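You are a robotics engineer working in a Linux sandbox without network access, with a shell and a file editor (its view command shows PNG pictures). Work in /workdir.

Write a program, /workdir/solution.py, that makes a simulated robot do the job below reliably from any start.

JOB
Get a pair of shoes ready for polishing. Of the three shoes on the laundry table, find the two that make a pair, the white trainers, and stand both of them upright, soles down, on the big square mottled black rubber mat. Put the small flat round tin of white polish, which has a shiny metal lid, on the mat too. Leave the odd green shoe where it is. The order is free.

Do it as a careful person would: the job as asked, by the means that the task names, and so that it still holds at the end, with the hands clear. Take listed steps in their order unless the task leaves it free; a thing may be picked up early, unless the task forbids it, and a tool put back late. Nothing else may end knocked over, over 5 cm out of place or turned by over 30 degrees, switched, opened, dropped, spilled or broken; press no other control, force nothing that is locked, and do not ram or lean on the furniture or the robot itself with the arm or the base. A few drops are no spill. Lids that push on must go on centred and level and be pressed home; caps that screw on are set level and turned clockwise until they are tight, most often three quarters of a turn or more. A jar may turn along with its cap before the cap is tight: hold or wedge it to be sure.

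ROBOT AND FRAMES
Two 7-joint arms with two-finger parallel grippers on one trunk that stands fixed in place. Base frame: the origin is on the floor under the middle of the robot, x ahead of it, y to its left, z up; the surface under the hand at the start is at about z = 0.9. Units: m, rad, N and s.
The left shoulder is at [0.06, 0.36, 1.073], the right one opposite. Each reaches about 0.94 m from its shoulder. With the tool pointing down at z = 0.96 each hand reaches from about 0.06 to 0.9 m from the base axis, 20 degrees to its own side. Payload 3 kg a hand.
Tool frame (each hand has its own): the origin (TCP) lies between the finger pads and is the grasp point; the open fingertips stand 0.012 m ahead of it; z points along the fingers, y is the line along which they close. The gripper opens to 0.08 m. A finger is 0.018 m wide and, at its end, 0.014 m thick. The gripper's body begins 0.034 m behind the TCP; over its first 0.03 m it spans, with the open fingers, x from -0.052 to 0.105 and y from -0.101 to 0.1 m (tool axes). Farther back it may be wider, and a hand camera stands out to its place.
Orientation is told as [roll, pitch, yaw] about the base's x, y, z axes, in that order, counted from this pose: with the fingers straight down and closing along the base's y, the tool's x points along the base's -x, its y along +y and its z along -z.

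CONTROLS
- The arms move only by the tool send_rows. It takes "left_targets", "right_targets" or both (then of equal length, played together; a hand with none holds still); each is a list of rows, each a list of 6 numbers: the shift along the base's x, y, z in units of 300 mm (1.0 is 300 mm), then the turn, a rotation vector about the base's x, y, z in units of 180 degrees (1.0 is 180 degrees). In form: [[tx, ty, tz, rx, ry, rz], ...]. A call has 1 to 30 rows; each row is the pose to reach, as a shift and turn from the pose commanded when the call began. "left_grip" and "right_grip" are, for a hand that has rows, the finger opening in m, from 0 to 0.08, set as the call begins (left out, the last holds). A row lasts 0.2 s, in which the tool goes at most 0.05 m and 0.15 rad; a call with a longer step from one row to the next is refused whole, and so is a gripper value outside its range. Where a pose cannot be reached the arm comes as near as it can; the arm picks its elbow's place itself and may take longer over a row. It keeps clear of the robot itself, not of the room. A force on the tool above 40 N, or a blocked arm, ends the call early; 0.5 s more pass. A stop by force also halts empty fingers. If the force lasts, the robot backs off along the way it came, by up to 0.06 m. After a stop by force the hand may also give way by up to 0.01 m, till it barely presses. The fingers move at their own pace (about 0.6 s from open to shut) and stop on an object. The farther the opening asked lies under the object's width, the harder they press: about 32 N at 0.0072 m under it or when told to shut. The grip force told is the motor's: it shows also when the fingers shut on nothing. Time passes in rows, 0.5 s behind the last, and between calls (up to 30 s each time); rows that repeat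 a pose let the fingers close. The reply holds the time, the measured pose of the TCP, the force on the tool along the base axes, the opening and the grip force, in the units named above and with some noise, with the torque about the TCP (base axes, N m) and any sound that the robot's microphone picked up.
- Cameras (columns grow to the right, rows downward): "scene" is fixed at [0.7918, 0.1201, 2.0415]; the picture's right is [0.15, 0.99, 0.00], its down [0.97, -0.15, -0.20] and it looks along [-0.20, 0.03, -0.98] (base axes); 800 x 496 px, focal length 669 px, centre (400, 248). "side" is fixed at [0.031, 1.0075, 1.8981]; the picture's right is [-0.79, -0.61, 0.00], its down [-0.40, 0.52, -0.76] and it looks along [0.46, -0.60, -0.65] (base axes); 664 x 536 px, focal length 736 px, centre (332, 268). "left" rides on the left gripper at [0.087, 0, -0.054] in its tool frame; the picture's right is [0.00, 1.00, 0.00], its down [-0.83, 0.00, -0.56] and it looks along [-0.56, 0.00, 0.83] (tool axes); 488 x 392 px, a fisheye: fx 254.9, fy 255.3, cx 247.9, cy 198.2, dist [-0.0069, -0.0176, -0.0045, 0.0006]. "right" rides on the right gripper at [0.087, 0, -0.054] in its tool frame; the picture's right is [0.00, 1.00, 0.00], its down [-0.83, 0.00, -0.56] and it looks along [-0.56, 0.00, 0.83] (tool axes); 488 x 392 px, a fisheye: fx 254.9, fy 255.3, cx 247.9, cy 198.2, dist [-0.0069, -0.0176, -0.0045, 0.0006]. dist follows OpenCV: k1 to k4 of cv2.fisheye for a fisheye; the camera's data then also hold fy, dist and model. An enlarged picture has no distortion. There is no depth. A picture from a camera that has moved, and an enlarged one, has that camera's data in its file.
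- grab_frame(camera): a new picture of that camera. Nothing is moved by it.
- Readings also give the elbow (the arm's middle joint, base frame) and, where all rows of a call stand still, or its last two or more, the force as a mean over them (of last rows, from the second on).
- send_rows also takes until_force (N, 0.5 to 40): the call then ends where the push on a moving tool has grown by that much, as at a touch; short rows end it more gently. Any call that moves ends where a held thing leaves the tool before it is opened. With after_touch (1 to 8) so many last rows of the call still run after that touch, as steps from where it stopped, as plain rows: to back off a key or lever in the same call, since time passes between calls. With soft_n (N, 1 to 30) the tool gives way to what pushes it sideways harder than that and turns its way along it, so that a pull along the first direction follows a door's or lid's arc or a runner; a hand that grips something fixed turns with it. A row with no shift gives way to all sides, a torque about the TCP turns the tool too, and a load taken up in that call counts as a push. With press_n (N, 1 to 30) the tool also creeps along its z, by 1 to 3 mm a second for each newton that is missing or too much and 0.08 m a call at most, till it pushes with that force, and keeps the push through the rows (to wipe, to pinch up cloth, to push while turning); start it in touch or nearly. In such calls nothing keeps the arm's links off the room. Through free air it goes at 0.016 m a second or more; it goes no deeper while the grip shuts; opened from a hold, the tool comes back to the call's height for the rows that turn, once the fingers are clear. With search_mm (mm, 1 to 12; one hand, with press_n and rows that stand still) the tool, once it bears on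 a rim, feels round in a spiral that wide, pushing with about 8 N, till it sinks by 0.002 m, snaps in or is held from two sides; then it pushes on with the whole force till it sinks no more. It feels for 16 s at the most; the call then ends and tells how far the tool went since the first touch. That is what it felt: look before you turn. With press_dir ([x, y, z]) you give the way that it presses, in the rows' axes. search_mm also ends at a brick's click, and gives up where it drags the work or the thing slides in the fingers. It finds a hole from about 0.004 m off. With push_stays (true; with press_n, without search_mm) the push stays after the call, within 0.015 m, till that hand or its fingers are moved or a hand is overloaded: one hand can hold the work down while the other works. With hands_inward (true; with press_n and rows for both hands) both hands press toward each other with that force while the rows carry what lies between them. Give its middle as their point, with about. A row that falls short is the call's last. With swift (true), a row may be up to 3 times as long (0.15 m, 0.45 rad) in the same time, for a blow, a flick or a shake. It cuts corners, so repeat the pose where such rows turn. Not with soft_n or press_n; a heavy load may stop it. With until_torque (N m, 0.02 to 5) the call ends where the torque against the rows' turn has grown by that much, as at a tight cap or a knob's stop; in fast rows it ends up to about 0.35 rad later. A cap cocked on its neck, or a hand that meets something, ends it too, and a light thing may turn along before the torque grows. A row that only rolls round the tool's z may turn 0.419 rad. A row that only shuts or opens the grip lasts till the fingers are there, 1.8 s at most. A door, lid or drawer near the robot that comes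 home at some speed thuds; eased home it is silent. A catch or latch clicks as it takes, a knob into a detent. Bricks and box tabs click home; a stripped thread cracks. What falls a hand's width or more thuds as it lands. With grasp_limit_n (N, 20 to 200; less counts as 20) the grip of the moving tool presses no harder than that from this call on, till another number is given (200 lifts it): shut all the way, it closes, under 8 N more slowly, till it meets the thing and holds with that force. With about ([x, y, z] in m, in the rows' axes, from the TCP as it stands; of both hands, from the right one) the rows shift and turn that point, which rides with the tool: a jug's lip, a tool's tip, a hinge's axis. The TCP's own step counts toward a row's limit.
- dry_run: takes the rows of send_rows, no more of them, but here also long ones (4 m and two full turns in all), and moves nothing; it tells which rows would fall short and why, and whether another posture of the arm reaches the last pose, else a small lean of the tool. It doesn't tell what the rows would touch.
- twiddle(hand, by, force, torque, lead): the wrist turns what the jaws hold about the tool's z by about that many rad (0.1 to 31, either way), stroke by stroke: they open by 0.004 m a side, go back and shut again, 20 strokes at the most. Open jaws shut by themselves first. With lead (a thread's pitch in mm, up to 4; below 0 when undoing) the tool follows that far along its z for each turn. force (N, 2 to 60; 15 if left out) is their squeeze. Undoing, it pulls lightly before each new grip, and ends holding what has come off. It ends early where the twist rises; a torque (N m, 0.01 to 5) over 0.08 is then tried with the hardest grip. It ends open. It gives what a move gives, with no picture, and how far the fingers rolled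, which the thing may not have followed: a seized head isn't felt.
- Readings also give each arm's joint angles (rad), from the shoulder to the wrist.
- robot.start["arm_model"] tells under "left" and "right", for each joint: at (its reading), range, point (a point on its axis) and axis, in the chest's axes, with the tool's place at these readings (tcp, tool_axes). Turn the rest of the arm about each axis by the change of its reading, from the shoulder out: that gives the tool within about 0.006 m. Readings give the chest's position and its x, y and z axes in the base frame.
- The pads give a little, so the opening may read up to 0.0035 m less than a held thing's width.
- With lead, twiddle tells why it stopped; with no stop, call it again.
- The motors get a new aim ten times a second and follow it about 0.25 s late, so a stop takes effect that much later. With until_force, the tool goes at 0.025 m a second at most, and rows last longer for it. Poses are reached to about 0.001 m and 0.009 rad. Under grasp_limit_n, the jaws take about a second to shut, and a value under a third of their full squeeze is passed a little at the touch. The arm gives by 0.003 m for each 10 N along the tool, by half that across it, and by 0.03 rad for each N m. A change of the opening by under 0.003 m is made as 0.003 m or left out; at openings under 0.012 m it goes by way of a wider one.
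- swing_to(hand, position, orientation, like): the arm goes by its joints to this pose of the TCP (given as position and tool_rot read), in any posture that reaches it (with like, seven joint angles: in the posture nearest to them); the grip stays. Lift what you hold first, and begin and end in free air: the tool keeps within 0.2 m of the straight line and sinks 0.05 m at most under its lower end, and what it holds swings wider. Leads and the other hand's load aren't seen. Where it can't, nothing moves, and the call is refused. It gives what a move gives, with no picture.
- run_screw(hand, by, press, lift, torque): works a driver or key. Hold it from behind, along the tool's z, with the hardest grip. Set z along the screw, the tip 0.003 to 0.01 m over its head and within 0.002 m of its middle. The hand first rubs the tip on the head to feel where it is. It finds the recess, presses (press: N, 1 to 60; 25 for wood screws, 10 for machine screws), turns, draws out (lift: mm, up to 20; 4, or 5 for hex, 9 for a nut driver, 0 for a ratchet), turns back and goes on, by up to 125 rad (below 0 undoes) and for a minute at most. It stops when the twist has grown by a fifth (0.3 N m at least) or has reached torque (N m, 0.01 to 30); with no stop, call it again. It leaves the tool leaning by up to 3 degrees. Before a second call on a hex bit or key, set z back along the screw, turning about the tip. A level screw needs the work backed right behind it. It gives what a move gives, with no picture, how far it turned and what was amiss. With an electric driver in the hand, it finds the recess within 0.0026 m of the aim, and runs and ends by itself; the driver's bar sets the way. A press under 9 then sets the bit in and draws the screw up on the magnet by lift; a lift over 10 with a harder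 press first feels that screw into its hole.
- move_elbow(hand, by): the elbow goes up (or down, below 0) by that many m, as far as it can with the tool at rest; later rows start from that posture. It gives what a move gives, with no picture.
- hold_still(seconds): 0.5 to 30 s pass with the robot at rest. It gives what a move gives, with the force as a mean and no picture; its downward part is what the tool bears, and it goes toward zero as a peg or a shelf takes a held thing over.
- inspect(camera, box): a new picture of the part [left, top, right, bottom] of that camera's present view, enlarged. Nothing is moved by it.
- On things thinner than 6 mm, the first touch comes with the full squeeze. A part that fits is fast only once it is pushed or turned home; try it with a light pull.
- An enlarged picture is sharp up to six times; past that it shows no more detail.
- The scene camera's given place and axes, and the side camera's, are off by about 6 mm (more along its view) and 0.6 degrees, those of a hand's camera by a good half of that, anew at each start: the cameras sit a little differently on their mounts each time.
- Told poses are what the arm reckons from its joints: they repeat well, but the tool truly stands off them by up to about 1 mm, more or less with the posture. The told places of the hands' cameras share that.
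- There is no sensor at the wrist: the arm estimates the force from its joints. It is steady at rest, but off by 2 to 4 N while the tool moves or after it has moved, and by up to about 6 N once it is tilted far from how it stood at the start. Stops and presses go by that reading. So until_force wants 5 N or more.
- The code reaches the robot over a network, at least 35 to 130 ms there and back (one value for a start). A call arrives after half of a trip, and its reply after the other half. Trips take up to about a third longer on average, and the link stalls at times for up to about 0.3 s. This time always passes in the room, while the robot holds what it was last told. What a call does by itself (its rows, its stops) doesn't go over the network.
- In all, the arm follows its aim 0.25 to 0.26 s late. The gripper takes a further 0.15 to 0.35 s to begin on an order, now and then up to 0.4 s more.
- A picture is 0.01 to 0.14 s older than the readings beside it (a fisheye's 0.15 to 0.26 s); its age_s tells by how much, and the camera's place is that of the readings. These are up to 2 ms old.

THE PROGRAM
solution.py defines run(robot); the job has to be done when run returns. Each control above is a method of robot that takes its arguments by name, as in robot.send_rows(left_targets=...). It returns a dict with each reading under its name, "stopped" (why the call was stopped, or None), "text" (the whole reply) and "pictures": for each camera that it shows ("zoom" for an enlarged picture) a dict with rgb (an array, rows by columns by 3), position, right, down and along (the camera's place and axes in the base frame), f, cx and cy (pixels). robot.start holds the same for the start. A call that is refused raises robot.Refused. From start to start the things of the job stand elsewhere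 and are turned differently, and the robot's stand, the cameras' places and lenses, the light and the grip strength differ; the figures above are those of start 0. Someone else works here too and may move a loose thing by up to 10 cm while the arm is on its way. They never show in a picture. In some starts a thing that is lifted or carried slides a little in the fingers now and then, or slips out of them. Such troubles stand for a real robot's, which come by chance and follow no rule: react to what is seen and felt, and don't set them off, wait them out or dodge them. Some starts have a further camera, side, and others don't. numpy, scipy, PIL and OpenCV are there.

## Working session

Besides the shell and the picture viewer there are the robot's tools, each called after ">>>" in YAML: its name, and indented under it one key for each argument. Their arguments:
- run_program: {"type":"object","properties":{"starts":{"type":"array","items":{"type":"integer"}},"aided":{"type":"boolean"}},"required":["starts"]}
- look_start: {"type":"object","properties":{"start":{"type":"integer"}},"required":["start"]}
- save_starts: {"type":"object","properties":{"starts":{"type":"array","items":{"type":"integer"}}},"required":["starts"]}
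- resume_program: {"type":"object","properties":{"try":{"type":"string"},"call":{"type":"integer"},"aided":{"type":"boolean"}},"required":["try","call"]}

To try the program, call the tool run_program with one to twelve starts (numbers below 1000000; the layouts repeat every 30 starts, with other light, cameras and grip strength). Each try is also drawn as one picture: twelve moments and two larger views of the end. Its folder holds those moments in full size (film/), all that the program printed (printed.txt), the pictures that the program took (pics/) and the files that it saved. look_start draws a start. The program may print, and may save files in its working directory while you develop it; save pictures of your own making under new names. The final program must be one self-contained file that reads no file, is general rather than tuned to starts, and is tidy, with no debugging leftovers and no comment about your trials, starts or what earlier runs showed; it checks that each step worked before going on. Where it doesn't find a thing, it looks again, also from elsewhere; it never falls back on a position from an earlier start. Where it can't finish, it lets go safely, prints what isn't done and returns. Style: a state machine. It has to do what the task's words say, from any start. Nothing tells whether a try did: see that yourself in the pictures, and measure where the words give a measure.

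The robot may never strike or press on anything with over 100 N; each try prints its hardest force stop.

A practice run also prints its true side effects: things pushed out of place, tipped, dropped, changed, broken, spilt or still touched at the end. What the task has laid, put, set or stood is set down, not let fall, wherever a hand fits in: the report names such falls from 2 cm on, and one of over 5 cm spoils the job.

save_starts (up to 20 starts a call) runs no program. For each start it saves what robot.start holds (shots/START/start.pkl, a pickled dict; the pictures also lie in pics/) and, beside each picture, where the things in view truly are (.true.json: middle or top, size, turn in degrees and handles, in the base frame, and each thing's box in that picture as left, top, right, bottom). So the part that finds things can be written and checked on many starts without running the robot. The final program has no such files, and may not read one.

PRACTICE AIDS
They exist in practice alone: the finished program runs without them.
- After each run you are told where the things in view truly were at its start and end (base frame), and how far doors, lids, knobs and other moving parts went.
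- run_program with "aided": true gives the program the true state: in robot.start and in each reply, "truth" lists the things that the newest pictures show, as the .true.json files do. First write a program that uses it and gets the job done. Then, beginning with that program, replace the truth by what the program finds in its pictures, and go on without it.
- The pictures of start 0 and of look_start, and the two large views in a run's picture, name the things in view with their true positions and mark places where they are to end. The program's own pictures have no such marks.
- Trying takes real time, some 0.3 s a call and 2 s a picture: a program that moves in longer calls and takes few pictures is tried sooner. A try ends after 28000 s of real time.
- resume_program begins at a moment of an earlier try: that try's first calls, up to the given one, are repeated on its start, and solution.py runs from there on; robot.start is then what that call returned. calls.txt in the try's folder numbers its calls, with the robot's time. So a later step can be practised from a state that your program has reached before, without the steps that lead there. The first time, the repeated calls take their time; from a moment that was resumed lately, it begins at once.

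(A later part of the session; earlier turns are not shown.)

```bash
cd /workdir; cat src/c_map.py src/d_plan.py
```

```text
# ---------------------------------------------------------------- the table and its clutter

def map_points(z):
    """The middles of the map's cells at a height."""
    x, y = (np.arange(low, high, CELL) for low, high in AREA.T)
    return at_height(np.stack(np.meshgrid(x, y, indexing="ij"), -1), z)


def hull_mask(xy):
    """The map's cells within the convex hull of some points."""
    mask = np.zeros(map_points(0.0).shape[:2], np.uint8)
    cells = np.round((xy - AREA[0]) / CELL).astype(np.int32)
    cv2.fillConvexPoly(mask, cv2.convexHull(np.ascontiguousarray(cells[:, ::-1])), 1)
    return mask > 0


def morph(mask, operation, size):
    disc = cv2.getStructuringElement(cv2.MORPH_ELLIPSE, (size, size))
    return cv2.morphologyEx(mask.astype(np.uint8), operation, disc) > 0


def distance_to(mask):
    """Each cell's distance to the mask, below zero inside it."""
    outside, inside = (cv2.distanceTransform(part.astype(np.uint8), cv2.DIST_L2, 5)
                       for part in (~mask, mask))
    return np.clip(outside - inside, -250, 250) * CELL


def map_value(field, xy):
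    cell = np.round((xy - AREA[0]) / CELL).astype(int)
    return field[np.clip(cell[..., 0], 0, field.shape[0] - 1),
                 np.clip(cell[..., 1], 0, field.shape[1] - 1)]


def find_green_shoe(view):
    """The place of the odd shoe, or None."""
    points = map_points(TABLE_Z + 0.05)
    red, green, blue = np.moveaxis(view.read(points, colour=True), -1, 0)
    mask = (green - red > 0.25) & (green - blue > 0.2) & (points[..., 0] < 1.12)
    mask = cv2.morphologyEx(mask.astype(np.uint8), cv2.MORPH_CLOSE, np.ones((7, 7), np.uint8))
    count, labels, stats, _ = cv2.connectedComponentsWithStats(mask)
    if count < 2:
        return None
    xy = points[labels == 1 + stats[1:, cv2.CC_STAT_AREA].argmax()][:, :2]
    axes = np.linalg.eigh(np.cov(xy.T))[1] if len(xy) > 100 else np.zeros((2, 2))
    low, high = (xy @ axes).min(axis=0), (xy @ axes).max(axis=0)
    if not 0.2 < high[1] - low[1] < 0.32:
        return None
    return np.array([*axes @ (low + high) / 2, np.arctan2(axes[1, 1], axes[0, 1])])


def map_table(view, mat, things):
    """Two distance fields: to the table's top, and to whatever else stands on it.
    Things have sharp outlines, which shadows and stains have not."""
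    points = map_points(TABLE_Z)
    xy = points[..., :2]
    light = view.read(points)
    unseen = np.isnan(light)
    light = cv2.GaussianBlur(np.nan_to_num(light), (0, 0), 0.8)
    sharp = abs(light - cv2.GaussianBlur(light, (0, 0), 1.5)) > 0.035

    from_mat = (abs(to_local(mat, xy)) - MAT_HALF).max(axis=2)
    beside_mat = (from_mat > 0.02) & (from_mat < 0.06) & (xy[..., 0] > mat[0] - 0.1) & ~unseen
    shade = np.median(light[beside_mat]) - light
    bare = morph(~sharp & ~unseen & (shade < 0.7), cv2.MORPH_OPEN, 5)
    top = morph(bare & (abs(shade) < 0.35), cv2.MORPH_OPEN, 7)
    labels = cv2.connectedComponents(top.astype(np.uint8), connectivity=4)[1]
    top = np.isin(labels, np.flatnonzero(np.bincount(labels[top & beside_mat]) > 60))
    covered = np.vstack([xy[top], mat[:2] + MAT_HALF * [(1, 1), (0, -1)],
                         *(thing.place[:2] for thing in things)])
    table = np.maximum(covered.min(axis=0) - xy, xy - covered.max(axis=0)).max(axis=2) - 0.01

    known = from_mat < 0.02
    for thing in things:
        corners = thing.hull()
        ray = corners - view.position
        behind = corners + ray * ((TABLE_Z - corners[:, 2]) / ray[:, 2])[:, None]
        known |= distance_to(hull_mask(behind[:, :2])) < 0.025
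    inside, at_back = table < -0.02, xy[..., 0] > mat[0] + MAT_HALF[0]
    clutter = np.where(inside & ~unseen, ~bare, at_back) & ~known
    clutter = morph(morph(clutter, cv2.MORPH_OPEN, 7), cv2.MORPH_CLOSE, 15)
    return table, distance_to(clutter) + 0.008


# ---------------------------------------------------------------- what is known of the table

SHOE_OUTLINE = np.array([(u, sign * v) for sign in (-1, 1) for u, v in (
    (-0.133, 0.008), (-0.12, 0.028), (-0.09, 0.036), (-0.06, 0.038), (-0.03, 0.039), (0.0, 0.041),
    (0.03, 0.044), (0.06, 0.045), (0.09, 0.037), (0.115, 0.025), (0.133, 0.008))])
TIN_OUTLINE = TIN_RADIUS * around(12)


@dataclass(eq=False)
class Thing:
    """A trainer, the tin or the odd shoe, standing on a surface at the height base."""
    name: str
    place: np.ndarray
    base: float = TABLE_Z

    @property
    def is_tin(self):
        return self.name == "tin"

    @property
    def outline(self):
        return TIN_OUTLINE if self.is_tin else SHOE_OUTLINE

    @property
    def top(self):
        return self.base + (TIN_HEIGHT if self.is_tin else SHOE_HEIGHT)

    def hull(self, margin=0.0):
        outline = self.outline * (1 + margin / np.linalg.norm(self.outline, axis=1, keepdims=True))
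        return np.vstack([at_height(to_world(self.place, outline), z) for z in (self.base, self.top)])

    def distance(self, points):
        """From points (..., 3) to the thing, taken as an upright prism with round ends."""
        local = abs(to_local(self.place, points[..., :2]))
        half_length, radius = (0.0, TIN_RADIUS) if self.is_tin else (0.09, 0.044)
        aside = np.hypot(np.maximum(local[..., 0] - half_length, 0), local[..., 1]) - radius
        return np.maximum(aside, points[..., 2] - self.top)

    def overlaps(self, other):
        core = at_height(to_world(other.place, 0.5 * other.outline), TABLE_Z)
        return self.distance(core).min() < 0


def candidates(view, name):
    """The places, likeliest first, where the view may show a trainer or the tin."""
    score, stride, least = FINDERS[name]
    headings = np.arange(0, 2 * np.pi, 2 * stride[2]) if stride[2] else [0.0]
    places = grid(np.arange(0.44, 1.06, 1.8 * stride[0]), np.arange(-0.66, 0.76, 1.8 * stride[1]), headings)
    values = rate(lambda p: score(view, p, TABLE_Z + MAT_THICKNESS / 2, False), places)
    return peaks(places, values - 0.6 * least, 6, 0.05)


def locate(view, thing):
    """The exact place of a thing near where it is expected, or None if it is not there."""
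    score, stride, least = FINDERS[thing.name]

    def fit(places, sharp=True):
        surprise = np.linalg.norm((places - thing.place)[:, :2], axis=1)
        return score(view, places, thing.base, sharp) - 2 * surprise

    places = thing.place + grid(*[steps(half, step) if step else [0.0]
                                  for half, step in zip((0.04, 0.04, 0.32), stride)])
    rough = peaks(places, rate(lambda p: fit(p) + fit(p, sharp=False), places), 8, 0.005)
    place, value = max((climb(fit, start, stride / 2, 4) for start in rough),
                       key=lambda result: result[1], default=(None, 0.0))
    return place if value > least else None


# For each kind: its score, the stride of a search and the least score that tells it is there.
FINDERS = {"trainer": (trainer_score, np.array([0.004, 0.004, 0.08]), 0.75),
           "tin": (tin_score, np.array([0.0017, 0.0017, 0.0]), 0.58)}


def mat_margins(mat, places, outline):
    """How far inside the mat's edge each point of an outline lies at the places."""
    return (MAT_HALF.min() - abs(to_local(mat, to_world(places, outline)))).min(axis=-1)


def base_under(mat, places, outline):
    """The mean height of what a thing rests on at the places."""
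    on_mat = mat_margins(mat, places, outline) > 0.005
    return TABLE_Z + MAT_THICKNESS * np.mean([on_mat.any(axis=-1), on_mat.all(axis=-1)], axis=0)


class World:
    """The mat's place, the things, and the two distance fields of map_table."""

    def __init__(self):
        self.mat = self.table = self.clutter = None
        self.things = []

    def named(self, name):
        return [thing for thing in self.things if thing.name == name]

    def has_room_for(self, thing):
        return not any(other.overlaps(thing) for other in self.things)

    def on_mat(self, thing):
        return mat_margins(self.mat, thing.place, thing.outline).min() > 0.012

    def grip_base(self, thing, places):
        """The height that a grasp counts from. Beside the tin the fingertips must clear the mat."""
        if not thing.is_tin:
            return base_under(self.mat, places, thing.outline)
        return TABLE_Z + MAT_THICKNESS * (mat_margins(self.mat, places, thing.outline).max(axis=-1) > -0.03)

    def clearance(self, points, but):
        """The least distance of the points (..., m, 3) from all but one thing."""
        gap = map_value(self.clutter, points[..., :2])
        for thing in self.things:
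            if thing is not but:
                gap = np.minimum(gap, thing.distance(points))
        return gap.min(axis=-1)


# ---------------------------------------------------------------- what the arms can do

SHOULDERS = {"left": np.array([0.06, 0.36, 1.073]), "right": np.array([0.06, -0.36, 1.073])}
WRIST_BACK, WRIST_ASIDE = 0.207, 0.088
MAX_STRETCH = 0.712
MAX_TWIST = 2.6
FINGERTIP = 0.012

# Tool frame: the open fingers, and the outline of the gripper's body with its camera.
FINGER_POINTS = grid([-0.009, 0.009], [-0.054, 0.054], [FINGERTIP])
BODY_POINTS = np.array([(x, sign * y, z) for sign in (-1, 1) for z in (-0.034, -0.08) for x, y in (
    (-0.052, 0.02), (-0.035, 0.06), (-0.025, 0.101), (0.025, 0.101), (0.06, 0.045), (0.105, 0.03))])
HAND_POINTS = np.vstack([FINGER_POINTS, BODY_POINTS])


def stretch(hand, poses):
    """The distance from the shoulder to the wrist's bend."""
    along = tool_axes(poses)[..., 2]
    arm = poses[..., :3] - WRIST_BACK * along - SHOULDERS[hand]
    ahead = (arm * along).sum(axis=-1)
    aside = np.linalg.norm(arm - ahead[..., None] * along, axis=-1)
    return np.hypot(aside - WRIST_ASIDE, ahead)


def middle_yaw(hand, poses):
    """The tool's yaw that puts the last joint in the middle of its range."""
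    x, y = np.moveaxis(poses[..., :2] - SHOULDERS[hand][:2], -1, 0)
    return np.arctan2(y, x) + (-np.pi / 4 if hand == "left" else np.pi / 4)


def unwrapped(hand, poses):
    poses = np.array(poses, float)
    middle = middle_yaw(hand, poses)
    poses[..., 5] = middle + wrap(poses[..., 5] - middle)
    return poses


def drawn_in(hand, pose, limit):
    """The pose, moved level toward the shoulder until the arm's stretch is within the limit."""
    inward = np.zeros(6)
    inward[:2] = SHOULDERS[hand][:2] - pose[:2]
    poses = pose + np.arange(0, 0.6, 0.005)[:, None] * inward
    return poses[np.argmax(stretch(hand, poses) <= limit)]


def strain(hand, poses):
    """A cost that grows near the arm's limits and is infinite beyond them."""
    spare_reach = MAX_STRETCH - stretch(hand, poses)
    spare_twist = MAX_TWIST - abs(poses[..., 5] - middle_yaw(hand, poses))
    cost = 60 * np.maximum(0.025 - spare_reach, 0) + 2 * np.maximum(0.3 - spare_twist, 0)
    return np.where((spare_reach < 0) | (spare_twist < 0), np.inf, cost)


def crowding(gap):
    """A cost that grows as a gap closes and is infinite where it has closed."""
    return np.where(gap < 0, np.inf, 80 * np.maximum(0.025 - gap, 0))


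@dataclass(frozen=True)
class Grasp:
    """How a hand holds a thing, told in the thing's own frame."""
    hand: str
    turn: float
    pitch: float
    roll: float
    along: float   # The TCP's place ahead of the thing's middle,
    height: float  # and over its foot.
    entry: float   # The open fingers come down this far behind the grasp, where a shoe is slimmer.
    hover: float   # From this far over the grasp the fingers clear every shoe.
    widths: tuple  # The least and the greatest opening of a sound grip.
    drags: bool = False

    def poses(self, places, base, back=0.0, up=0.0):
        aside = -FINGERTIP * np.sin(self.roll) * np.cos(self.turn)
        xy = to_world(places, np.array([[self.along - back, aside]]))[..., 0, :]
        return unwrapped(self.hand, np.stack(np.broadcast_arrays(
            xy[..., 0], xy[..., 1], base + self.height + up,
            self.roll, self.pitch, places[..., 2] + self.turn), axis=-1))


def shoe_grasps():
    """A shoe is lifted astride its centre of mass; one out of reach is dragged in by its heel.
    Leaning the hand adds reach, but the camera must not dip onto the heel."""
    for hand, turn, pitch, roll in product(HANDS, (0, np.pi), steps(0.48, 0.24), steps(0.22, 0.11)):
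        height = min(0.061 + 0.028 * abs(pitch) + 0.04 * abs(roll), 0.077)
        if turn or pitch >= 0:
            yield Grasp(hand, turn, pitch, roll, -0.018, height, 0.035, 0.057, (0.05, 0.074))
        if not turn or pitch >= 0:
            yield Grasp(hand, turn, pitch, roll, -0.09, height, 0.0, 0.057, (0.035, 0.066), True)


SHOE_GRASPS = list(shoe_grasps())
TIN_GRASPS = [Grasp(hand, 0.0, pitch, 0.0, 0.0, 0.015 + 0.006 * abs(pitch), 0.0, 0.105, (0.062, 0.076))
              for hand, pitch in product(HANDS, (-0.2, 0.0, 0.2, 0.4))]


def grasps_for(thing):
    return TIN_GRASPS if thing.is_tin else SHOE_GRASPS


# ---------------------------------------------------------------- planning a move

# On the mat the trainers stand side by side in two lanes, which leaves the near left for the tin.
LANES = (-0.125, 0.005)
TIN_SPOT = np.array([-0.1, 0.135])
HEADINGS = np.radians(np.arange(0, 360, 15))

# Heights over the table at which a thing is carried, each with its cost.
CARRY_HEIGHTS = ((0.04, 0.0), (0.125, 8.0))
RELAY_COST = 3.0
DRAG_COST = 4.0


@dataclass
class Move:
    """One thing's way, in one grasp, through the places of a route."""
    thing: Thing
    grasp: Grasp
    route: np.ndarray
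    height: float
    relay: bool
    cost: float


class Planner:
    """Chooses the next move for the table as it was last seen."""

    def __init__(self, world, failed_grasps, relays):
        self.world = world
        self.failed_grasps = failed_grasps
        self.relay_cost = RELAY_COST * (1 + relays / 2)

    def next_move(self):
        trainers = [thing for thing in self.world.named("trainer") if self.lane_of(thing) is None]
        tins = [thing for thing in self.world.named("tin") if not self.world.on_mat(thing)]
        for things in (trainers, tins):
            moves = [move for thing in things for move in self.moves(thing, relay=False)]
            if not any(move.cost < 2 * self.relay_cost for move in moves):
                moves += [move for thing in things for move in self.moves(thing, relay=True)]
            if moves:
                return min(moves, key=lambda move: move.cost)
        return None

    def lane_of(self, trainer):
        across = to_local(self.world.mat, trainer.place[:2])[1]
        askew = abs(np.sin(trainer.place[2] - self.world.mat[2])) > 0.3
        if askew or not self.world.on_mat(trainer):
            return None
        return next((lane for lane in LANES if abs(across - lane) < 0.035), None)

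    def goals(self, thing):
        """The places on the mat where the thing may end, and a cost for each."""
        mat = self.world.mat
        if thing.is_tin:
            spots = grid(steps(0.14, 0.02), np.arange(0.075, 0.15, 0.015), HEADINGS)
            cost = 10 * np.linalg.norm(spots[:, :2] - TIN_SPOT, axis=1)
        else:
            taken = [self.lane_of(other) for other in self.world.named("trainer")]
            lane = next(lane for lane in LANES if lane not in taken)
            offsets = grid(steps(0.04, 0.02), steps(0.02, 0.01), steps(0.1, 0.1))
            spots = np.vstack([offsets + [0, lane, heading] for heading in (0, np.pi)])
            cost = np.tile(abs(offsets) @ [15, 40, 4], 2)
        places = np.column_stack([to_world(mat, spots), mat[2] + spots[:, 2]])
        well_inside = mat_margins(mat, places, thing.outline).min(axis=-1) > 0.024
        return possible(places, np.where(well_inside, cost + self.room_cost(thing, places), np.inf))

    def stages(self, thing):
        """The places, wholly on or off the mat, where the thing may wait to be gripped anew,
        and for each the cost of going on from there."""
        places = grid(np.arange(0.54, 0.8, 0.03), np.arange(-0.3, 0.5, 0.03), HEADINGS[::2])
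        margins = mat_margins(self.world.mat, places, thing.outline)
        level = (margins.min(axis=-1) > 0.024) | (margins.max(axis=-1) < -0.02)
        level &= map_value(self.world.table, to_world(places, thing.outline)).max(axis=-1) < 0
        places, cost = possible(places, np.where(level, self.room_cost(thing, places), np.inf))
        goals, goal_cost = self.goals(thing)
        onward = np.full(len(places), np.inf)
        for grasp in grasps_for(thing):
            legs, _ = self.legs(thing, grasp, places, goals)
            onward = np.minimum(onward, np.min(legs + goal_cost, axis=1, initial=np.inf))
        return possible(places, cost + onward + self.relay_cost)

    def room_cost(self, thing, places):
        """What the neighbours have against the thing standing at the places."""
        footprint = at_height(to_world(places, thing.outline), TABLE_Z)
        return crowding(self.world.clearance(footprint, thing) - 0.008)

    def hold_cost(self, thing, grasp, places, back=0.0):
        """What speaks against coming down on the thing with this grasp at the places."""
        base = self.world.grip_base(thing, places)
        low = np.stack([grasp.poses(places, base), grasp.poses(places, base, back)])
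        cost = strain(grasp.hand, low + [0, 0, grasp.hover, 0, 0, 0]).max(axis=0)
        if grasp.drags:
            cost += np.where(base > TABLE_Z, np.inf, DRAG_COST)
        reached = np.isfinite(cost)
        gap = self.world.clearance(to_base(low[:, reached], HAND_POINTS), thing).min(axis=0)
        cost[reached] += crowding(gap) + 1.5 * abs(grasp.pitch) + 55 * grasp.roll ** 2
        return cost

    def legs(self, thing, grasp, starts, ends):
        """From each start to each end in this grasp: the cost, and the turn of the hand."""
        turn = grasp.poses(ends, 0.0)[:, 5] - grasp.poses(starts, 0.0)[:, 5:]
        cost = 0.25 * abs(turn) + np.linalg.norm(ends[:, :2] - starts[:, None, :2], axis=-1)
        cost += self.hold_cost(thing, grasp, starts, grasp.entry)[:, None]
        cost += self.hold_cost(thing, grasp, ends)
        return cost + 1.5 * self.failed_grasps.count(grasp), turn

    def moves(self, thing, relay):
        """The most promising moves of the thing to its goal, or else to a stage on the way."""
        starts = grid(*thing.place[:2, None], HEADINGS) if thing.is_tin else thing.place[None]
        ends, end_cost = self.stages(thing) if relay else self.goals(thing)
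        options = []
        for grasp in grasps_for(thing):
            cost, turn = self.legs(thing, grasp, starts, ends)
            cost += end_cost
            for i, j in zip(*np.unravel_index(np.argsort(cost, axis=None)[:5], cost.shape)):
                end = np.array([*ends[j, :2], starts[i, 2] + turn[i, j]])
                options.append((cost[i, j], grasp, starts[i], end))
        options = sorted((option for option in options if np.isfinite(option[0])),
                         key=lambda option: option[0])
        moves = (self.routed(thing, relay, *option) for option in options[:16])
        return [move for move in moves if np.isfinite(move.cost)]

    def routed(self, thing, relay, cost, grasp, start, end):
        """The move from start to end by the best of the routes that bend and turn at one point."""
        bends = np.vstack([(start[:2] + end[:2]) / 2,
                           grid(np.arange(0.54, 0.88, 0.04), np.linspace(start[1], end[1], 5))])
        headings = start[2] + (end[2] - start[2]) * np.array([(0.5, 0.5), (0, 0), (1, 1), (0, 1)])
        routes = np.array([[start, (*bend, before), (*bend, after), end]
                           for bend in bends for before, after in headings])
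        legs = np.diff(routes, axis=1)
        length = np.linalg.norm(legs * [1, 1, 0.12], axis=-1)
        places = routes[:, :-1, None] + np.linspace(0, 1, 14)[:, None] * legs[:, :, None]

        footprint = to_world(places, thing.outline)
        beside = self.world.clearance(at_height(footprint, TABLE_Z), thing)
        edge = -map_value(self.world.table, places[..., :2])
        risk = 1 + 300 * np.clip(0.03 - beside, 0, 0.05) + 500 * np.maximum(0.06 - edge, 0)
        detour = (risk.mean(axis=-1) * length).sum(axis=-1)
        if grasp.drags:
            catches = mat_margins(self.world.mat, places, thing.outline).max(axis=(1, 2, 3)) > 0
            detour[catches] = np.inf
        moves = []
        for height, price in ((0.0, 0.0),) if grasp.drags else CARRY_HEIGHTS:
            poses = grasp.poses(places, TABLE_Z + height)
            points = np.concatenate([at_height(footprint, TABLE_Z + height),
                                     to_base(poses, HAND_POINTS)], axis=-2)
            gap = self.world.clearance(points, thing).min(axis=(1, 2))
            tightest = min(0.008, self.world.clearance(points[0, 0, 0], thing) - 0.001)
            free = (gap > tightest) & np.isfinite(strain(grasp.hand, poses)).all(axis=(1, 2))
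            total = np.where(free, cost + price + detour, np.inf)
            moves.append(Move(thing, grasp, routes[total.argmin()], height, relay, total.min()))
        return min(moves, key=lambda move: move.cost)


def possible(places, cost):
    """Those places, with their costs, whose cost is finite."""
    return places[np.isfinite(cost)], cost[np.isfinite(cost)]
```

```bash
cd /workdir; cat src/e_job.py
```

```text
# ---------------------------------------------------------------- an arm

PARKED = {"left": np.array([0.33, 0.48, 1.16, 0, 0, 0]), "right": np.array([0.33, -0.48, 1.16, 0, 0, 0])}
TRAVEL_Z = 1.14
ROWS_PER_CALL = 30


class Arm:
    """One arm, with its gripper and its camera."""

    def __init__(self, robot, hand):
        self.robot, self.hand = robot, hand
        self.reply = robot.start

    def reading(self, name):
        return self.reply[f"{self.hand}_{name}"]

    @property
    def pose(self):
        return unwrapped(self.hand, [*self.reading("position"), *self.reading("tool_rot")])

    @property
    def opening(self):
        return self.reading("gripper_width")

    def send(self, rows, **options):
        self.reply = self.robot.send_rows(**{f"{self.hand}_targets": rows}, **options)

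    def move(self, goal, stride=0.04, **options):
        """Goes straight to a pose. Tells whether it got there without being stopped."""
        count = np.inf
        for _ in range(5):
            if count <= ROWS_PER_CALL:
                break
            start = self.pose
            change = goal - start
            count = int(max(np.linalg.norm(change[:3]), 0.35 * np.linalg.norm(change[3:])) / stride) + 1
            path = np.arange(1, count + 1)[:ROWS_PER_CALL, None] / count * change
            turns = Rotation.from_euler("xyz", start[3:] + path[:, 3:])
            turns = (turns * Rotation.from_euler("xyz", start[3:]).inv()).as_rotvec()
            self.send(np.hstack([path[:, :3] / 0.3, turns / np.pi]).tolist(), **options)
            if self.reply["stopped"]:
                return False
        return self.is_at(goal)

    def creep(self, goal):
        """Goes slowly toward a pose, until it is there or touches something."""
        return self.move(goal, stride=0.003, until_force=8)

    def is_at(self, pose, within=0.008):
        miss = self.pose - pose
        return np.linalg.norm(miss[:3]) < within and np.linalg.norm(miss[3:]) < 0.06

        self.send([[0.0] * 6] * 5, **{f"{self.hand}_grip": opening})

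    def gate(self, pose):
        """A pose high up and nearer to the robot, where the arm may swing freely."""
        return drawn_in(self.hand, np.array([*pose[:2], max(pose[2], TRAVEL_Z), *pose[3:]]), 0.59)

    def swing(self, goal):
        """Goes by the joints to a pose, into the posture with the elbow up."""
        side = 1 if self.hand == "left" else -1
        middle = middle_yaw(self.hand, goal)
        like = [-side * middle - np.pi / 4, 0, 0, 1.8, 0, 1.35, side * (goal[5] - middle) - np.pi / 4]
        try:
            self.reply = self.robot.swing_to(hand=self.hand, position=goal[:3].tolist(),
                                             orientation=wrap(goal[3:]).tolist(), like=like)
        except self.robot.Refused:
            self.move(goal)

    def travel(self, goal):
        """Goes from one pose above the things to another, by way of their gates."""
        self.go_unless_at(self.gate(self.pose))
        self.swing(self.gate(goal))
        return self.go_unless_at(goal)

    def go_unless_at(self, goal, **options):
        return self.is_at(goal, within=0.004) or self.move(goal, **options)

    def park(self):
        if not self.is_at(PARKED[self.hand], within=0.02):
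            self.travel(PARKED[self.hand])

    def settle(self):
        self.reply = self.robot.hold_still(seconds=0.5)


# ---------------------------------------------------------------- the cameras

# Tool frame: convex pieces of the gripper's body, and the open fingers.
HAND_PARTS = [grid([-0.03, 0.026], [y, y + 0.02], [-0.034]) for y in np.arange(-0.1, 0.09, 0.02)]
HAND_PARTS += [grid([-0.011, 0.011], [sign * 0.038, sign * 0.062], [-0.034, 0.014]) for sign in (-1, 1)]


class Camera:
    """A camera that sits off its told place by error."""

    def __init__(self, robot, name):
        self.robot, self.name = robot, name
        self.error = np.zeros(3)

    def corrected(self, picture):
        return View(picture, self.error)

    def view(self):
        return self.corrected(self.robot.grab_frame(camera=self.name)["pictures"][self.name])

    def enlarged(self, view, thing):
        """A new and sharper view of the part of this view that is round the thing."""
        corners = np.column_stack(view.pixels(thing.hull(margin=0.04)))
        size = np.array(view.light.shape[::-1])
        low = np.clip(corners.min(axis=0), 0, size - 40)
        high = np.clip(corners.max(axis=0), low + 40, size)
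        reply = self.robot.inspect(camera=self.name, box=[int(edge) for edge in (*low, *high)])
        return self.corrected(reply["pictures"]["zoom"])


class HandCamera(Camera):
    """A camera that looks past the open fingers. Its error is told in the tool's axes."""

    def __init__(self, arm):
        super().__init__(arm.robot, arm.hand)
        self.arm = arm
        self.certainty = -np.inf
        self.calibrate(arm.robot.start["pictures"][arm.hand])

    def calibrate(self, picture):
        error, certainty = camera_mount_error(picture, self.arm.pose)
        if certainty > self.certainty:
            self.error, self.certainty = error, certainty

    def corrected(self, picture):
        view = View(picture, tool_axes(self.arm.pose) @ self.error)
        for part in HAND_PARTS:
            view.hide(to_base(self.arm.pose, part))
        return view

    def view(self):
        self.arm.settle()
        picture = self.robot.grab_frame(camera=self.name)["pictures"][self.name]
        if self.certainty < 0.8:
            self.calibrate(picture)
        return self.corrected(picture)


# ---------------------------------------------------------------- the job

WANTED = {"trainer": 2, "odd shoe": 1, "tin": 1}
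MAX_PICKS = 18
MAX_PLANS = 40
MAX_IDLE_PLANS = 2

# From these poses the hands' cameras overlook the table.
LOOKOUTS = (("right", (0.56, -0.28, 1.25, 0, 0, 0)), ("left", (0.56, 0.4, 1.25, 0, 0, 0)),
            ("left", (0.56, 0.12, 1.25, 0, 0, 0)), ("left", (0.62, 0.55, 1.2, 0, -0.2, 0)),
            ("right", (0.56, -0.05, 1.25, 0, 0, 0)), ("right", (0.6, -0.45, 1.25, 0, -0.2, 0)))


class State(Enum):
    CALIBRATE = auto()
    SURVEY = auto()
    SEARCH = auto()
    PLAN = auto()
    AIM = auto()
    GRIP = auto()
    CARRY = auto()
    SET_DOWN = auto()
    LET_GO = auto()
    FINISH = auto()


# Where to go on when the robot refuses a call; from any other state the job is given up.
AFTER_REFUSAL = {State.AIM: State.LET_GO, State.GRIP: State.LET_GO, State.CARRY: State.SET_DOWN,
                 State.SET_DOWN: State.LET_GO, State.FINISH: None}


class Job:
    """The state machine. Each state is a method that returns the next state."""

    def __init__(self, robot):
        self.robot = robot
        self.arms = {hand: Arm(robot, hand) for hand in HANDS}
        self.cameras = {hand: HandCamera(arm) for hand, arm in self.arms.items()}
        self.scene = Camera(robot, "scene")
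        self.overview = None
        self.world = World()
        self.move = None
        self.lookouts = []
        self.failed_grasps = []
        self.plans = self.idle_plans = self.picks = self.relays = 0

    @property
    def arm(self):
        return self.arms[self.move.grasp.hand]

    def run(self):
        state = State.CALIBRATE
        while state is not None:
            try:
                state = getattr(self, state.name.lower())()
            except self.robot.Refused as refusal:
                print(f"A call was refused: {refusal}")
                state = AFTER_REFUSAL.get(state, State.FINISH)

    def park(self, but=None):
        for hand in HANDS:
            if hand != but:
                self.arms[hand].park()

    def look_from(self, hand, pose):
        self.park(but=hand)
        self.arms[hand].travel(drawn_in(hand, np.array(pose, float), 0.66))
        return self.cameras[hand].view()

    def calibrate(self):
        """Finds the mat, and by it the error of the scene camera against a hand's camera."""
        self.park()
        far = find_mat(self.scene.view())
        over_mat = () if far is None else (("right", (far[0] - 0.1, far[1], 1.25, 0, 0, 0)),)
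        for lookout in over_mat + LOOKOUTS:
            near = find_mat(self.look_from(*lookout))
            if near is not None:
                if far is not None and np.linalg.norm((near - far)[:2]) < 0.05:
                    self.scene.error[:2] = (near - far)[:2]
                self.world.mat = near
                return State.SURVEY
        self.world.mat = far
        return State.FINISH if far is None else State.SURVEY

    def survey(self):
        """Looks at the whole table, with the arms out of the way."""
        self.park()
        self.overview = self.scene.view()
        mat = find_mat(self.overview)
        if mat is not None:
            self.world.mat = mat
        self.world.things = []
        self.collect(self.scene, self.overview)
        self.lookouts = list(LOOKOUTS)
        return State.SEARCH

    def search(self):
        """Looks with the hands' cameras for what is still missing, then maps the table."""
        if self.lookouts and any(map(self.lacks, WANTED)):
            hand, pose = self.lookouts.pop(0)
            self.collect(self.cameras[hand], self.look_from(hand, pose))
            return State.SEARCH
        self.world.table, self.world.clutter = map_table(self.overview, self.world.mat, self.world.things)
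        return State.PLAN

    def lacks(self, name):
        return len(self.world.named(name)) < WANTED[name]

    def collect(self, camera, view):
        """Adds those of the missing things that the view suggests and an enlarged view confirms."""
        world = self.world
        if self.lacks("odd shoe") and (place := find_green_shoe(view)) is not None:
            world.things.append(Thing("odd shoe", place))
        for name in filter(self.lacks, FINDERS):
            for place in candidates(view, name):
                thing = Thing(name, place)
                if self.lacks(name) and world.has_room_for(thing):
                    thing.base = base_under(world.mat, place, thing.outline)
                    thing.place = locate(camera.enlarged(view, thing), thing)
                    if thing.place is not None and world.has_room_for(thing):
                        world.things.append(thing)

    def undone(self):
        """The names of the things that were not seen on the mat."""
        names = ["trainer", "trainer", "tin"]
        for thing in self.world.things:
            if thing.name in names and self.world.on_mat(thing):
                names.remove(thing.name)
        return names

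    def plan(self):
        self.plans += 1
        if not self.undone() or self.picks >= MAX_PICKS or self.plans > MAX_PLANS:
            return State.FINISH
        self.move = Planner(self.world, self.failed_grasps, self.relays).next_move()
        if self.move:
            return State.AIM
        self.idle_plans += 1
        return State.SURVEY if self.idle_plans <= MAX_IDLE_PLANS else State.FINISH

    def aim(self):
        """Looks at the thing from above, then again from just over it, and follows it."""
        arm, grasp, thing = self.arm, self.move.grasp, self.move.thing
        self.park(but=arm.hand)
        thing.place = self.move.route[0].copy()
        if not arm.travel(self.overhead(self.grip_pose())):
            return self.setback("the arm did not get over it")
        for _ in range(2):
            place = locate(self.cameras[arm.hand].view(), thing)
            if place is None:
                return self.setback("it is no longer there", blame_grasp=False)
            moved = np.linalg.norm((place - thing.place) * [1, 1, 0.1])
            thing.place = place
            hover = self.grip_pose(grasp.entry, grasp.hover)
            if moved > 0.02 or stretch(arm.hand, hover) > MAX_STRETCH + 0.003:
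                self.rise()
                return State.PLAN
            if not arm.move(hover, stride=0.02):
                return self.setback("the arm did not get over it")
        return State.GRIP

    def grip_pose(self, back=0.0, up=0.0):
        thing = self.move.thing
        return self.move.grasp.poses(thing.place, self.world.grip_base(thing, thing.place), back, up)

    def grip(self):
        arm, entry, goal = self.arm, self.move.grasp.entry, self.grip_pose()
        self.picks += 1
        if entry and not arm.creep(self.grip_pose(entry, 0.01)):
            return self.setback("the fingers met something")
        arm.creep(goal)
        if not arm.is_at(goal, within=0.004):
            return self.setback("the fingers met something")
        arm.set_grip(0.0)
        return State.CARRY if self.holding() else self.setback("the grip missed it")

    def holding(self):
        least, greatest = self.move.grasp.widths
        return least < self.arm.opening < greatest

    def carry(self):
        arm, move = self.arm, self.move
        route = np.vstack([move.thing.place, move.route[1:]])
        for pose in move.grasp.poses(route, TABLE_Z + move.height):
            arrived = arm.go_unless_at(pose, stride=0.025)
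            if not self.holding():
                return self.setback("it slipped out of the fingers")
            if not arrived:
                self.note("it could not be carried all the way")
                self.failed_grasps.append(move.grasp)
                break
        self.relays += move.relay
        return State.LET_GO if move.grasp.drags else State.SET_DOWN

    def set_down(self):
        """Lowers the thing until it is felt to stand."""
        pose = self.arm.pose
        pose[2] = TABLE_Z + self.move.grasp.height - 0.006
        self.arm.creep(pose)
        return State.LET_GO

    def let_go(self):
        self.arm.set_grip(OPEN)
        self.rise()
        return State.SURVEY

    def overhead(self, pose):
        """The pose over this one from which the hand's camera sees a whole thing."""
        return drawn_in(self.arm.hand, np.array([*pose[:2], 1.08, *pose[3:]]), MAX_STRETCH - 0.015)

    def rise(self):
        """Takes the open fingers straight up off the thing, and on to a safe height."""
        pose = self.arm.pose
        clear = TABLE_Z + MAT_THICKNESS + self.move.grasp.height + self.move.grasp.hover
        if pose[2] < clear - 0.01:
            self.arm.move(np.array([*pose[:2], clear, *pose[3:]]), stride=0.015)
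        self.arm.move(self.overhead(pose))

    def note(self, trouble):
        print(f"{self.move.thing.name}: {trouble}")

    def setback(self, trouble, blame_grasp=True):
        self.note(trouble)
        if blame_grasp:
            self.failed_grasps.append(self.move.grasp)
        return State.LET_GO

    def finish(self):
        undone = ", ".join(self.undone())
        print(f"Not seen on the mat: {undone}." if undone else "Both trainers and the tin are on the mat.")
        self.park()
        return None


def run(robot):
    Job(robot).run()
```

View /workdir/runs/013_start46/pics/047_left.png

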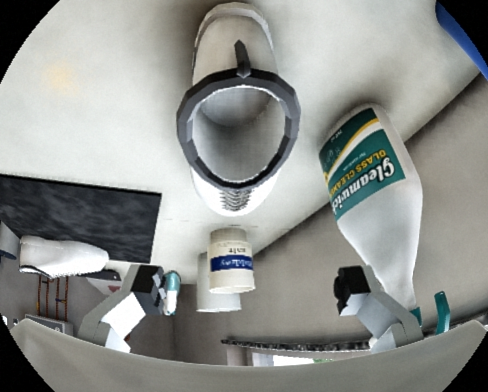

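View /workdir/runs/013_start46/pics/051_left.png

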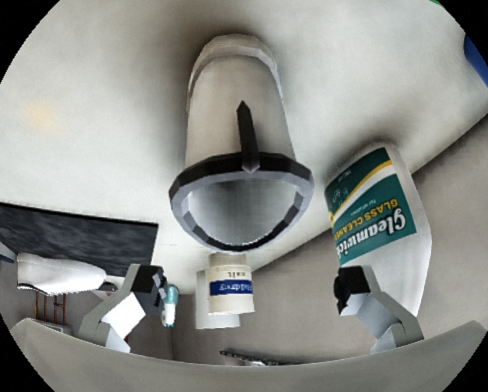

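```bash
cd /workdir; ls runs/013_start46 | head -20; ls runs/013_start46/pics | head -40; head -90 runs/013_start46/log.txt; cat dev/t23.py; cat dev/sum.py
```

```text
calls.txt
film
film.png
log.txt
pics
printed.txt
rec_003_scene.pkl
rec_006_right.pkl
rec_008_scene.pkl
rec_009_zoom.pkl
rec_010_zoom.pkl
rec_011_zoom.pkl
rec_015_left.pkl
rec_018_left.pkl
rec_032_scene.pkl
rec_033_zoom.pkl
rec_034_zoom.pkl
rec_035_zoom.pkl
rec_039_left.pkl
rec_042_left.pkl
000_left.json
000_left.png
000_right.json
000_right.png
000_scene.json
000_scene.png
000_side.json
000_side.png
003_scene.json
003_scene.png
006_right.json
006_right.png
009_scene.json
009_scene.png
010_zoom.json
010_zoom.png
011_zoom.json
011_zoom.png
012_zoom.json
012_zoom.png
017_left.json
017_left.png
021_left.json
021_left.png
039_scene.json
039_scene.png
040_zoom.json
040_zoom.png
041_zoom.json
041_zoom.png
042_zoom.json
042_zoom.png
047_left.json
047_left.png
051_left.json
051_left.png
057_scene.json
057_scene.png
058_zoom.json
058_zoom.png
   #1 t=2.2 swing left [-0.44, -0.859, 0.016, 2.578, 0.009, 1.421, -0.435] 
   #2 t=4.4 swing right [-0.405, -0.855, -0.009, 2.576, -0.009, 1.422, -0.41] 
   #3 pic scene tin[0.634 0.389 0.912]79.0/0 mat[ 0.648 -0.163  0.904]91.0/0 trainer[0.669 0.199 0.945]58.0/0 trainer[0.903 0.209 0.945]-70.0/0 odd shoe[0.838 0.523 0.945]123.0/0
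   #4 t=6.8 swing right [0.372, -0.082, 0.021, 1.703, -0.003, 1.525, 0.391] 
   #6 pic right
CALIB [-0.005 -0.007  0.   ] {'left': (array([ 0.005, -0.001, -0.005]), 1.02), 'right': (array([-0.001,  0.003, -0.005]), 1.18)}
   #7 t=10.2 swing right [-0.408, -0.859, -0.007, 2.576, -0.007, 1.422, -0.407] 
   #8 pic scene
   #9 pic zoom
   locate trainer f2560 [0.904 0.201 5.07 ] 1.42 <1,-8,0> 
   #10 pic zoom
   locate trainer f2268 [0.673 0.193 1.01 ] 1.43 <4,-6,-0> 
   #11 pic zoom
   locate tin f3976 [0.641 0.382 0.   ] 0.79 <7,-7,0> 
SURVEY mat [ 0.646 -0.165  0.003] <-2,-2,-1> odd shoe[0.844 0.507 2.141]<6,-16,-0> trainer[0.904 0.201 5.07 ]<1,-8,0> trainer[0.673 0.193 1.01 ]<4,-6,-0> tin[0.641 0.382 0.   ]<7,-7,0>
PLAN trainer left turn 3 p 0.48 r 0.00 drag False h 0.04 relay False cost 4.3 [0.673 0.193 1.01 ] [ 0.64  -0.039  0.507] [ 0.64  -0.039  0.507] [ 0.606 -0.27   0.003]
   #12 t=20.7 swing left [0.688, 0.176, -0.293, 1.733, -0.459, 1.196, -1.566] 
   #15 pic left
   locate trainer f255 [0.67  0.199 1.   ] 1.40 <1,-0,-1> 
   #18 pic left
   locate trainer f255 [0.67  0.199 1.   ] 1.46 <1,0,-1> 
AIM [0.67  0.199 1.   ] <1,0,-1> GRIP
   #20 t=30.6 left [0.6416, 0.1555, 0.9846] [-0.005, 0.48, -2.148] w 0.0802 F [-1.0, -0.9, -0.3] T [0.15, -0.08, 0.33] 
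   #21 t=33.6 left [0.6608, 0.184, 0.9742] [0.0, 0.482, -2.14] w 0.0802 F [-1.6, -2.4, -1.2] T [0.27, -0.1, 0.32] 
   #22 t=35.3 left [0.6607, 0.1837, 0.9746] [0.002, 0.478, -2.138] w 0.0669 F [-1.7, -2.7, 0.3] T [0.35, 0.14, 0.3] 
   #23 t=36.3 left [0.6606, 0.1837, 1.0134] [0.0, 0.482, -2.14] w 0.0673 F [-0.5, -1.0, -8.4] T [0.23, -0.02, 0.25] 
   #24 t=38.9 left [0.6244, -0.0475, 1.0141] [0.007, 0.481, -2.632] w 0.0669 F [0.1, -1.0, -8.2] T [0.07, 0.09, 0.33] 
   #25 t=41.5 left [0.5872, -0.2693, 1.0152] [0.0, 0.478, -3.138] w 0.0669 F [0.8, 0.9, -5.9] T [-0.18, 0.2, 0.1] 
   #26 t=45.0 left [0.5874, -0.2698, 0.9817] [-0.002, 0.48, -3.136] w 0.0673 F [-1.4, -0.7, -5.6] T [0.03, 0.06, 0.32] stopped in row 15 (left hand): TOUCH; cp now lies on the row's line, as far along as the tool got
   #31 t=53.9 swing left [-0.442, -0.859, 0.016, 2.578, 0.012, 1.421, -0.433] 
   #32 pic scene trainer[ 0.605 -0.269  0.953]0.0/0
   #33 pic zoom
   locate trainer f2560 [0.904 0.201 5.07 ] 1.41 <1,-8,0> 
   #34 pic zoom
   locate trainer f1609 [ 0.608 -0.27   6.26 ] 1.11 <3,-1,-1> 
   #35 pic zoom
   locate tin f3976 [0.641 0.382 0.   ] 0.79 <7,-7,0> 
SURVEY mat [ 0.646 -0.165  0.005] <-2,-2,-1> odd shoe[0.844 0.507 2.142]<6,-16,-0> trainer[0.904 0.201 5.07 ]<1,-8,0> trainer[ 0.608 -0.27   6.26 ]<3,-1,-1> tin[0.641 0.382 0.   ]<7,-7,0>
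PLAN trainer left turn 0 p -0.48 r 0.11 drag True h 0.0 relay True cost 18.5 [0.904 0.201 5.07 ] [0.842 0.176 5.415] [0.842 0.176 5.415] [0.78 0.15 5.76]
   #36 t=64.3 swing left [-0.234, 0.243, 0.271, 1.689, 0.408, 0.963, -1.356] 
   #39 pic left
   locate trainer f255 [0.905 0.209 5.08 ] 1.18 <2,-0,1> 
   #42 pic left
   locate trainer f255 [0.928 0.232 4.995] 0.22 <25,23,-4> REJECT
trainer: it is no longer there
AIM [0.905 0.209 5.08 ] <2,-0,1> LET_GO
   #46 t=76.7 swing left [-0.408, -0.857, -0.009, 2.578, -0.002, 1.417, -0.408] 
   #47 pic scene
   #48 pic zoom
   locate trainer f2560 [0.904 0.201 5.07 ] 1.41 <1,-8,0> 
   #49 pic zoom
   locate trainer f1609 [ 0.608 -0.27   6.26 ] 1.11 <3,-1,-1> 
   #50 pic zoom
   locate tin f3976 [0.641 0.382 0.   ] 0.80 <7,-7,0> 
SURVEY mat [ 0.646 -0.165  0.003] <-2,-2,-1> odd shoe[0.844 0.507 2.141]<6,-16,-0> trainer[0.904 0.201 5.07 ]<1,-8,0> trainer[ 0.608 -0.27   6.26 ]<3,-1,-1> tin[0.641 0.382 0.   ]<7,-7,0>
PLAN trainer left turn 0 p -0.48 r 0.11 drag True h 0.0 relay True cost 18.5 [0.904 0.201 5.07 ] [0.842 0.176 5.415] [0.842 0.176 5.415] [0.78 0.15 5.76]
   #51 t=86.7 swing left [-0.227, 0.244, 0.258, 1.682, 0.414, 0.976, -1.361] 
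   #54 pic left
   locate trainer f255 [0.904 0.209 5.07 ] 1.15 <1,-0,0> 
   #57 pic left
   locate trainer f255 [0.917 0.227 5.11 ] 0.18 <14,18,3> REJECT
trainer: it is no longer there
AIM [0.904 0.209 5.07 ] <1,-0,0> LET_GO
   #61 t=99.2 swing left [-0.405, -0.86, -0.01, 2.58, -0.005, 1.417, -0.412] 
   #62 pic scene
   #63 pic zoom
   locate trainer f2560 [0.904 0.201 5.07 ] 1.41 <1,-8,0> 
   #64 pic zoom
   locate trainer f1609 [ 0.608 -0.27   6.26 ] 1.11 <3,-1,-1> 
   #65 pic zoom
   locate tin f3976 [0.639 0.383 0.   ] 0.77 <5,-6,0> 
SURVEY mat [ 0.646 -0.165  0.003] <-2,-2,-1> odd shoe[0.844 0.507 2.141]<6,-16,-0> trainer[0.904 0.201 5.07 ]<1,-8,0> trainer[ 0.608 -0.27   6.26 ]<3,-1,-1> tin[0.639 0.383 0.   ]<5,-6,0>
PLAN trainer left turn 0 p -0.48 r 0.11 drag True h 0.0 relay True cost 18.5 [0.904 0.201 5.07 ] [0.842 0.176 5.415] [0.842 0.176 5.415] [0.78 0.15 5.76]
   #66 t=109.6 swing left [-0.236, 0.244, 0.272, 1.686, 0.403, 0.965, -1.353] 
   #69 pic left
   locate trainer f255 [0.904 0.208 5.065] 1.11 <1,-1,0> 
   #72 pic left
   locate trainer f255 [0.926 0.228 4.935] 0.20 <23,19,-7> REJECT
trainer: it is no longer there
AIM [0.904 0.208 5.065] <1,-1,0> LET_GO
   #76 t=121.8 swing left [-0.403, -0.857, -0.009, 2.576, -0.005, 1.421, -0.408] 
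   #77 pic scene
   #78 pic zoom
   locate trainer f2560 [0.904 0.201 5.07 ] 1.42 <1,-8,0> 
   #79 pic zoom
   locate trainer f1609 [ 0.608 -0.27   6.26 ] 1.11 <3,-1,-1> 
   #80 pic zoom
   locate tin f3976 [0.641 0.382 0.   ] 0.79 <7,-7,0> 
SURVEY mat [ 0.646 -0.165  0.005] <-2,-2,-1> odd shoe[0.844 0.507 2.141]<6,-16,-0> trainer[0.904 0.201 5.07 ]<1,-8,0> trainer[ 0.608 -0.27   6.26 ]<3,-1,-1> tin[0.641 0.382 0.   ]<7,-7,0>
PLAN trainer left turn 0 p -0.48 r 0.11 drag True h 0.0 relay True cost 18.5 [0.904 0.201 5.07 ] [0.842 0.176 5.415] [0.842 0.176 5.415] [0.78 0.15 5.76]
from data import *
import time,copy
def base_world(run):
    d=list(recs(run,['scene']))[1]; T=d['T']; mat=[p for n,p,_,_ in T if n=='mat'][0]; mat[2]=wrap(4*mat[2])/4
    m=find_mat(View(d['pic'])); v=View(d['pic'],[*(mat-m)[:2],0])
    w=World(); w.mat=mat; w.things=[Thing(n,p) for n,p,_,_ in T if n!='mat']; w.table,w.clutter=map_table(v,mat,w.things); return w
def fits(w,t,gap):
    fp=at_height(to_world(t.place,t.outline),TABLE_Z)
    return w.clearance(fp,t)>gap and map_value(w.table,fp[:,:2]).max()<0.0 and mat_margins(w.mat,t.place,t.outline).max()<0.0
def play(w):
    log=[]; relays=0
    for k in range(9):
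        if all(w.on_mat(t) for t in w.things if t.name in FINDERS): return True,log
        m=Planner(w,[],relays).next_move()
        if m is None: return False,log
        log.append(f"{m.thing.name[:2]}{m.grasp.hand[0]}{'D'*m.grasp.drags}{'R'*m.relay}{'H'*(m.height>0.1)}{m.cost:.0f}"); relays+=m.relay
        m.thing.place=m.route[-1].copy(); m.thing.base=float(base_under(w.mat,m.thing.place,m.thing.outline))
    return False,log
if __name__=='__main__':
    runs={int(r.split('start')[1])%30:r for r in aided_runs()}
    W={s:base_world(r) for s,r in sorted(runs.items())}; pickle.dump({s:(w.mat,[(t.name,t.place) for t in w.things],w.table,w.clutter) for s,w in W.items()},open('/tmp/worlds.pkl','wb'))
    for seed in range(int(sys.argv[1]),int(sys.argv[2])):
        rng=np.random.default_rng(seed); s=list(W)[seed%len(W)]; w=copy.deepcopy(W[s])
        for t in [t for t in w.things for _ in range(2)]:
            for _ in range(200):
                old=t.place; t.place=old+rng.normal(size=3)*[.03,.04,.6]
                if fits(w,t,0.02) and (t.name=='odd shoe' or t.place[0]<0.86 and t.place[1]<(0.67 if t.is_tin else 0.42)): break
                t.place=old
        t=[t for t in w.things if t.name in FINDERS][rng.integers(3)]
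        for _ in range(200):
            old=t.place; a=rng.uniform(0,7); r=rng.uniform(.05,.1); t.place=old+[r*np.cos(a),r*np.sin(a),0]
            if fits(w,t,0.005): break
            t.place=old
        start=[(t.name,t.place.copy()) for t in w.things]; t0=time.time(); ok,log=play(w)
        print(seed,s,'ok' if ok else 'FAIL',*log,'%.0fs'%(time.time()-t0),*([] if ok else [f'{t.name}{t.place}' for t in w.things]),flush=True)
        if not ok or any('H' in l for l in log): pickle.dump((s,start,[(t.name,t.place) for t in w.things]),open(f'/tmp/fail_{seed}.pkl','wb'))
import sys,glob,re,numpy as np
for run in sorted(sum((glob.glob('/workdir/runs/'+a) for a in sys.argv[1:]),[]),key=lambda r:(r.split('_')[0],int(r.split('start')[1]))):
    L=open(run+'/log.txt').read().splitlines()
    loc=[(l.split()[1],l.split()[2]=='f255' or int(l.split()[2][1:])<300,float(re.search(r'\] (-?[\d.]+)',l).group(1)),'REJECT' in l) for l in L if l.startswith('   locate')]
    lo=lambda k,c:min([s for n,h,s,r in loc if n==k and h==c and not r],default=0)
    print(run[14:],'plans',sum(l.startswith('PLAN') for l in L),'cost',max([float(re.search(r'cost ([\d.]+)',l).group(1)) for l in L if l.startswith('PLAN') and 'cost' in l],default=0),'min zoom tr/tin',lo('trainer',False),lo('tin',False),'close',lo('trainer',True),lo('tin',True),'rej',[(n[:2],'c' if h else 'z',s) for n,h,s,r in loc if r])
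    for l in L:
        if re.search(r'LOOKOUT|SHORT|REFUSED|NONE|refused|^tin:|^trainer:|Not seen|h 0.125|drag True|SOUND',l): print('      ',l[:200])
        elif l.startswith(('AIM','SURVEY mat')):
            e=[np.array(x.split(','),float) for x in re.findall(r'<([^>]*)>',l)]
            if e and (max(np.hypot(*x[:2]) for x in e)>(5 if l[0]=='A' else 22) or max(abs(x[2]) for x in e)>(3 if l[0]=='A' else 10)): print('      ',l[:260])
```

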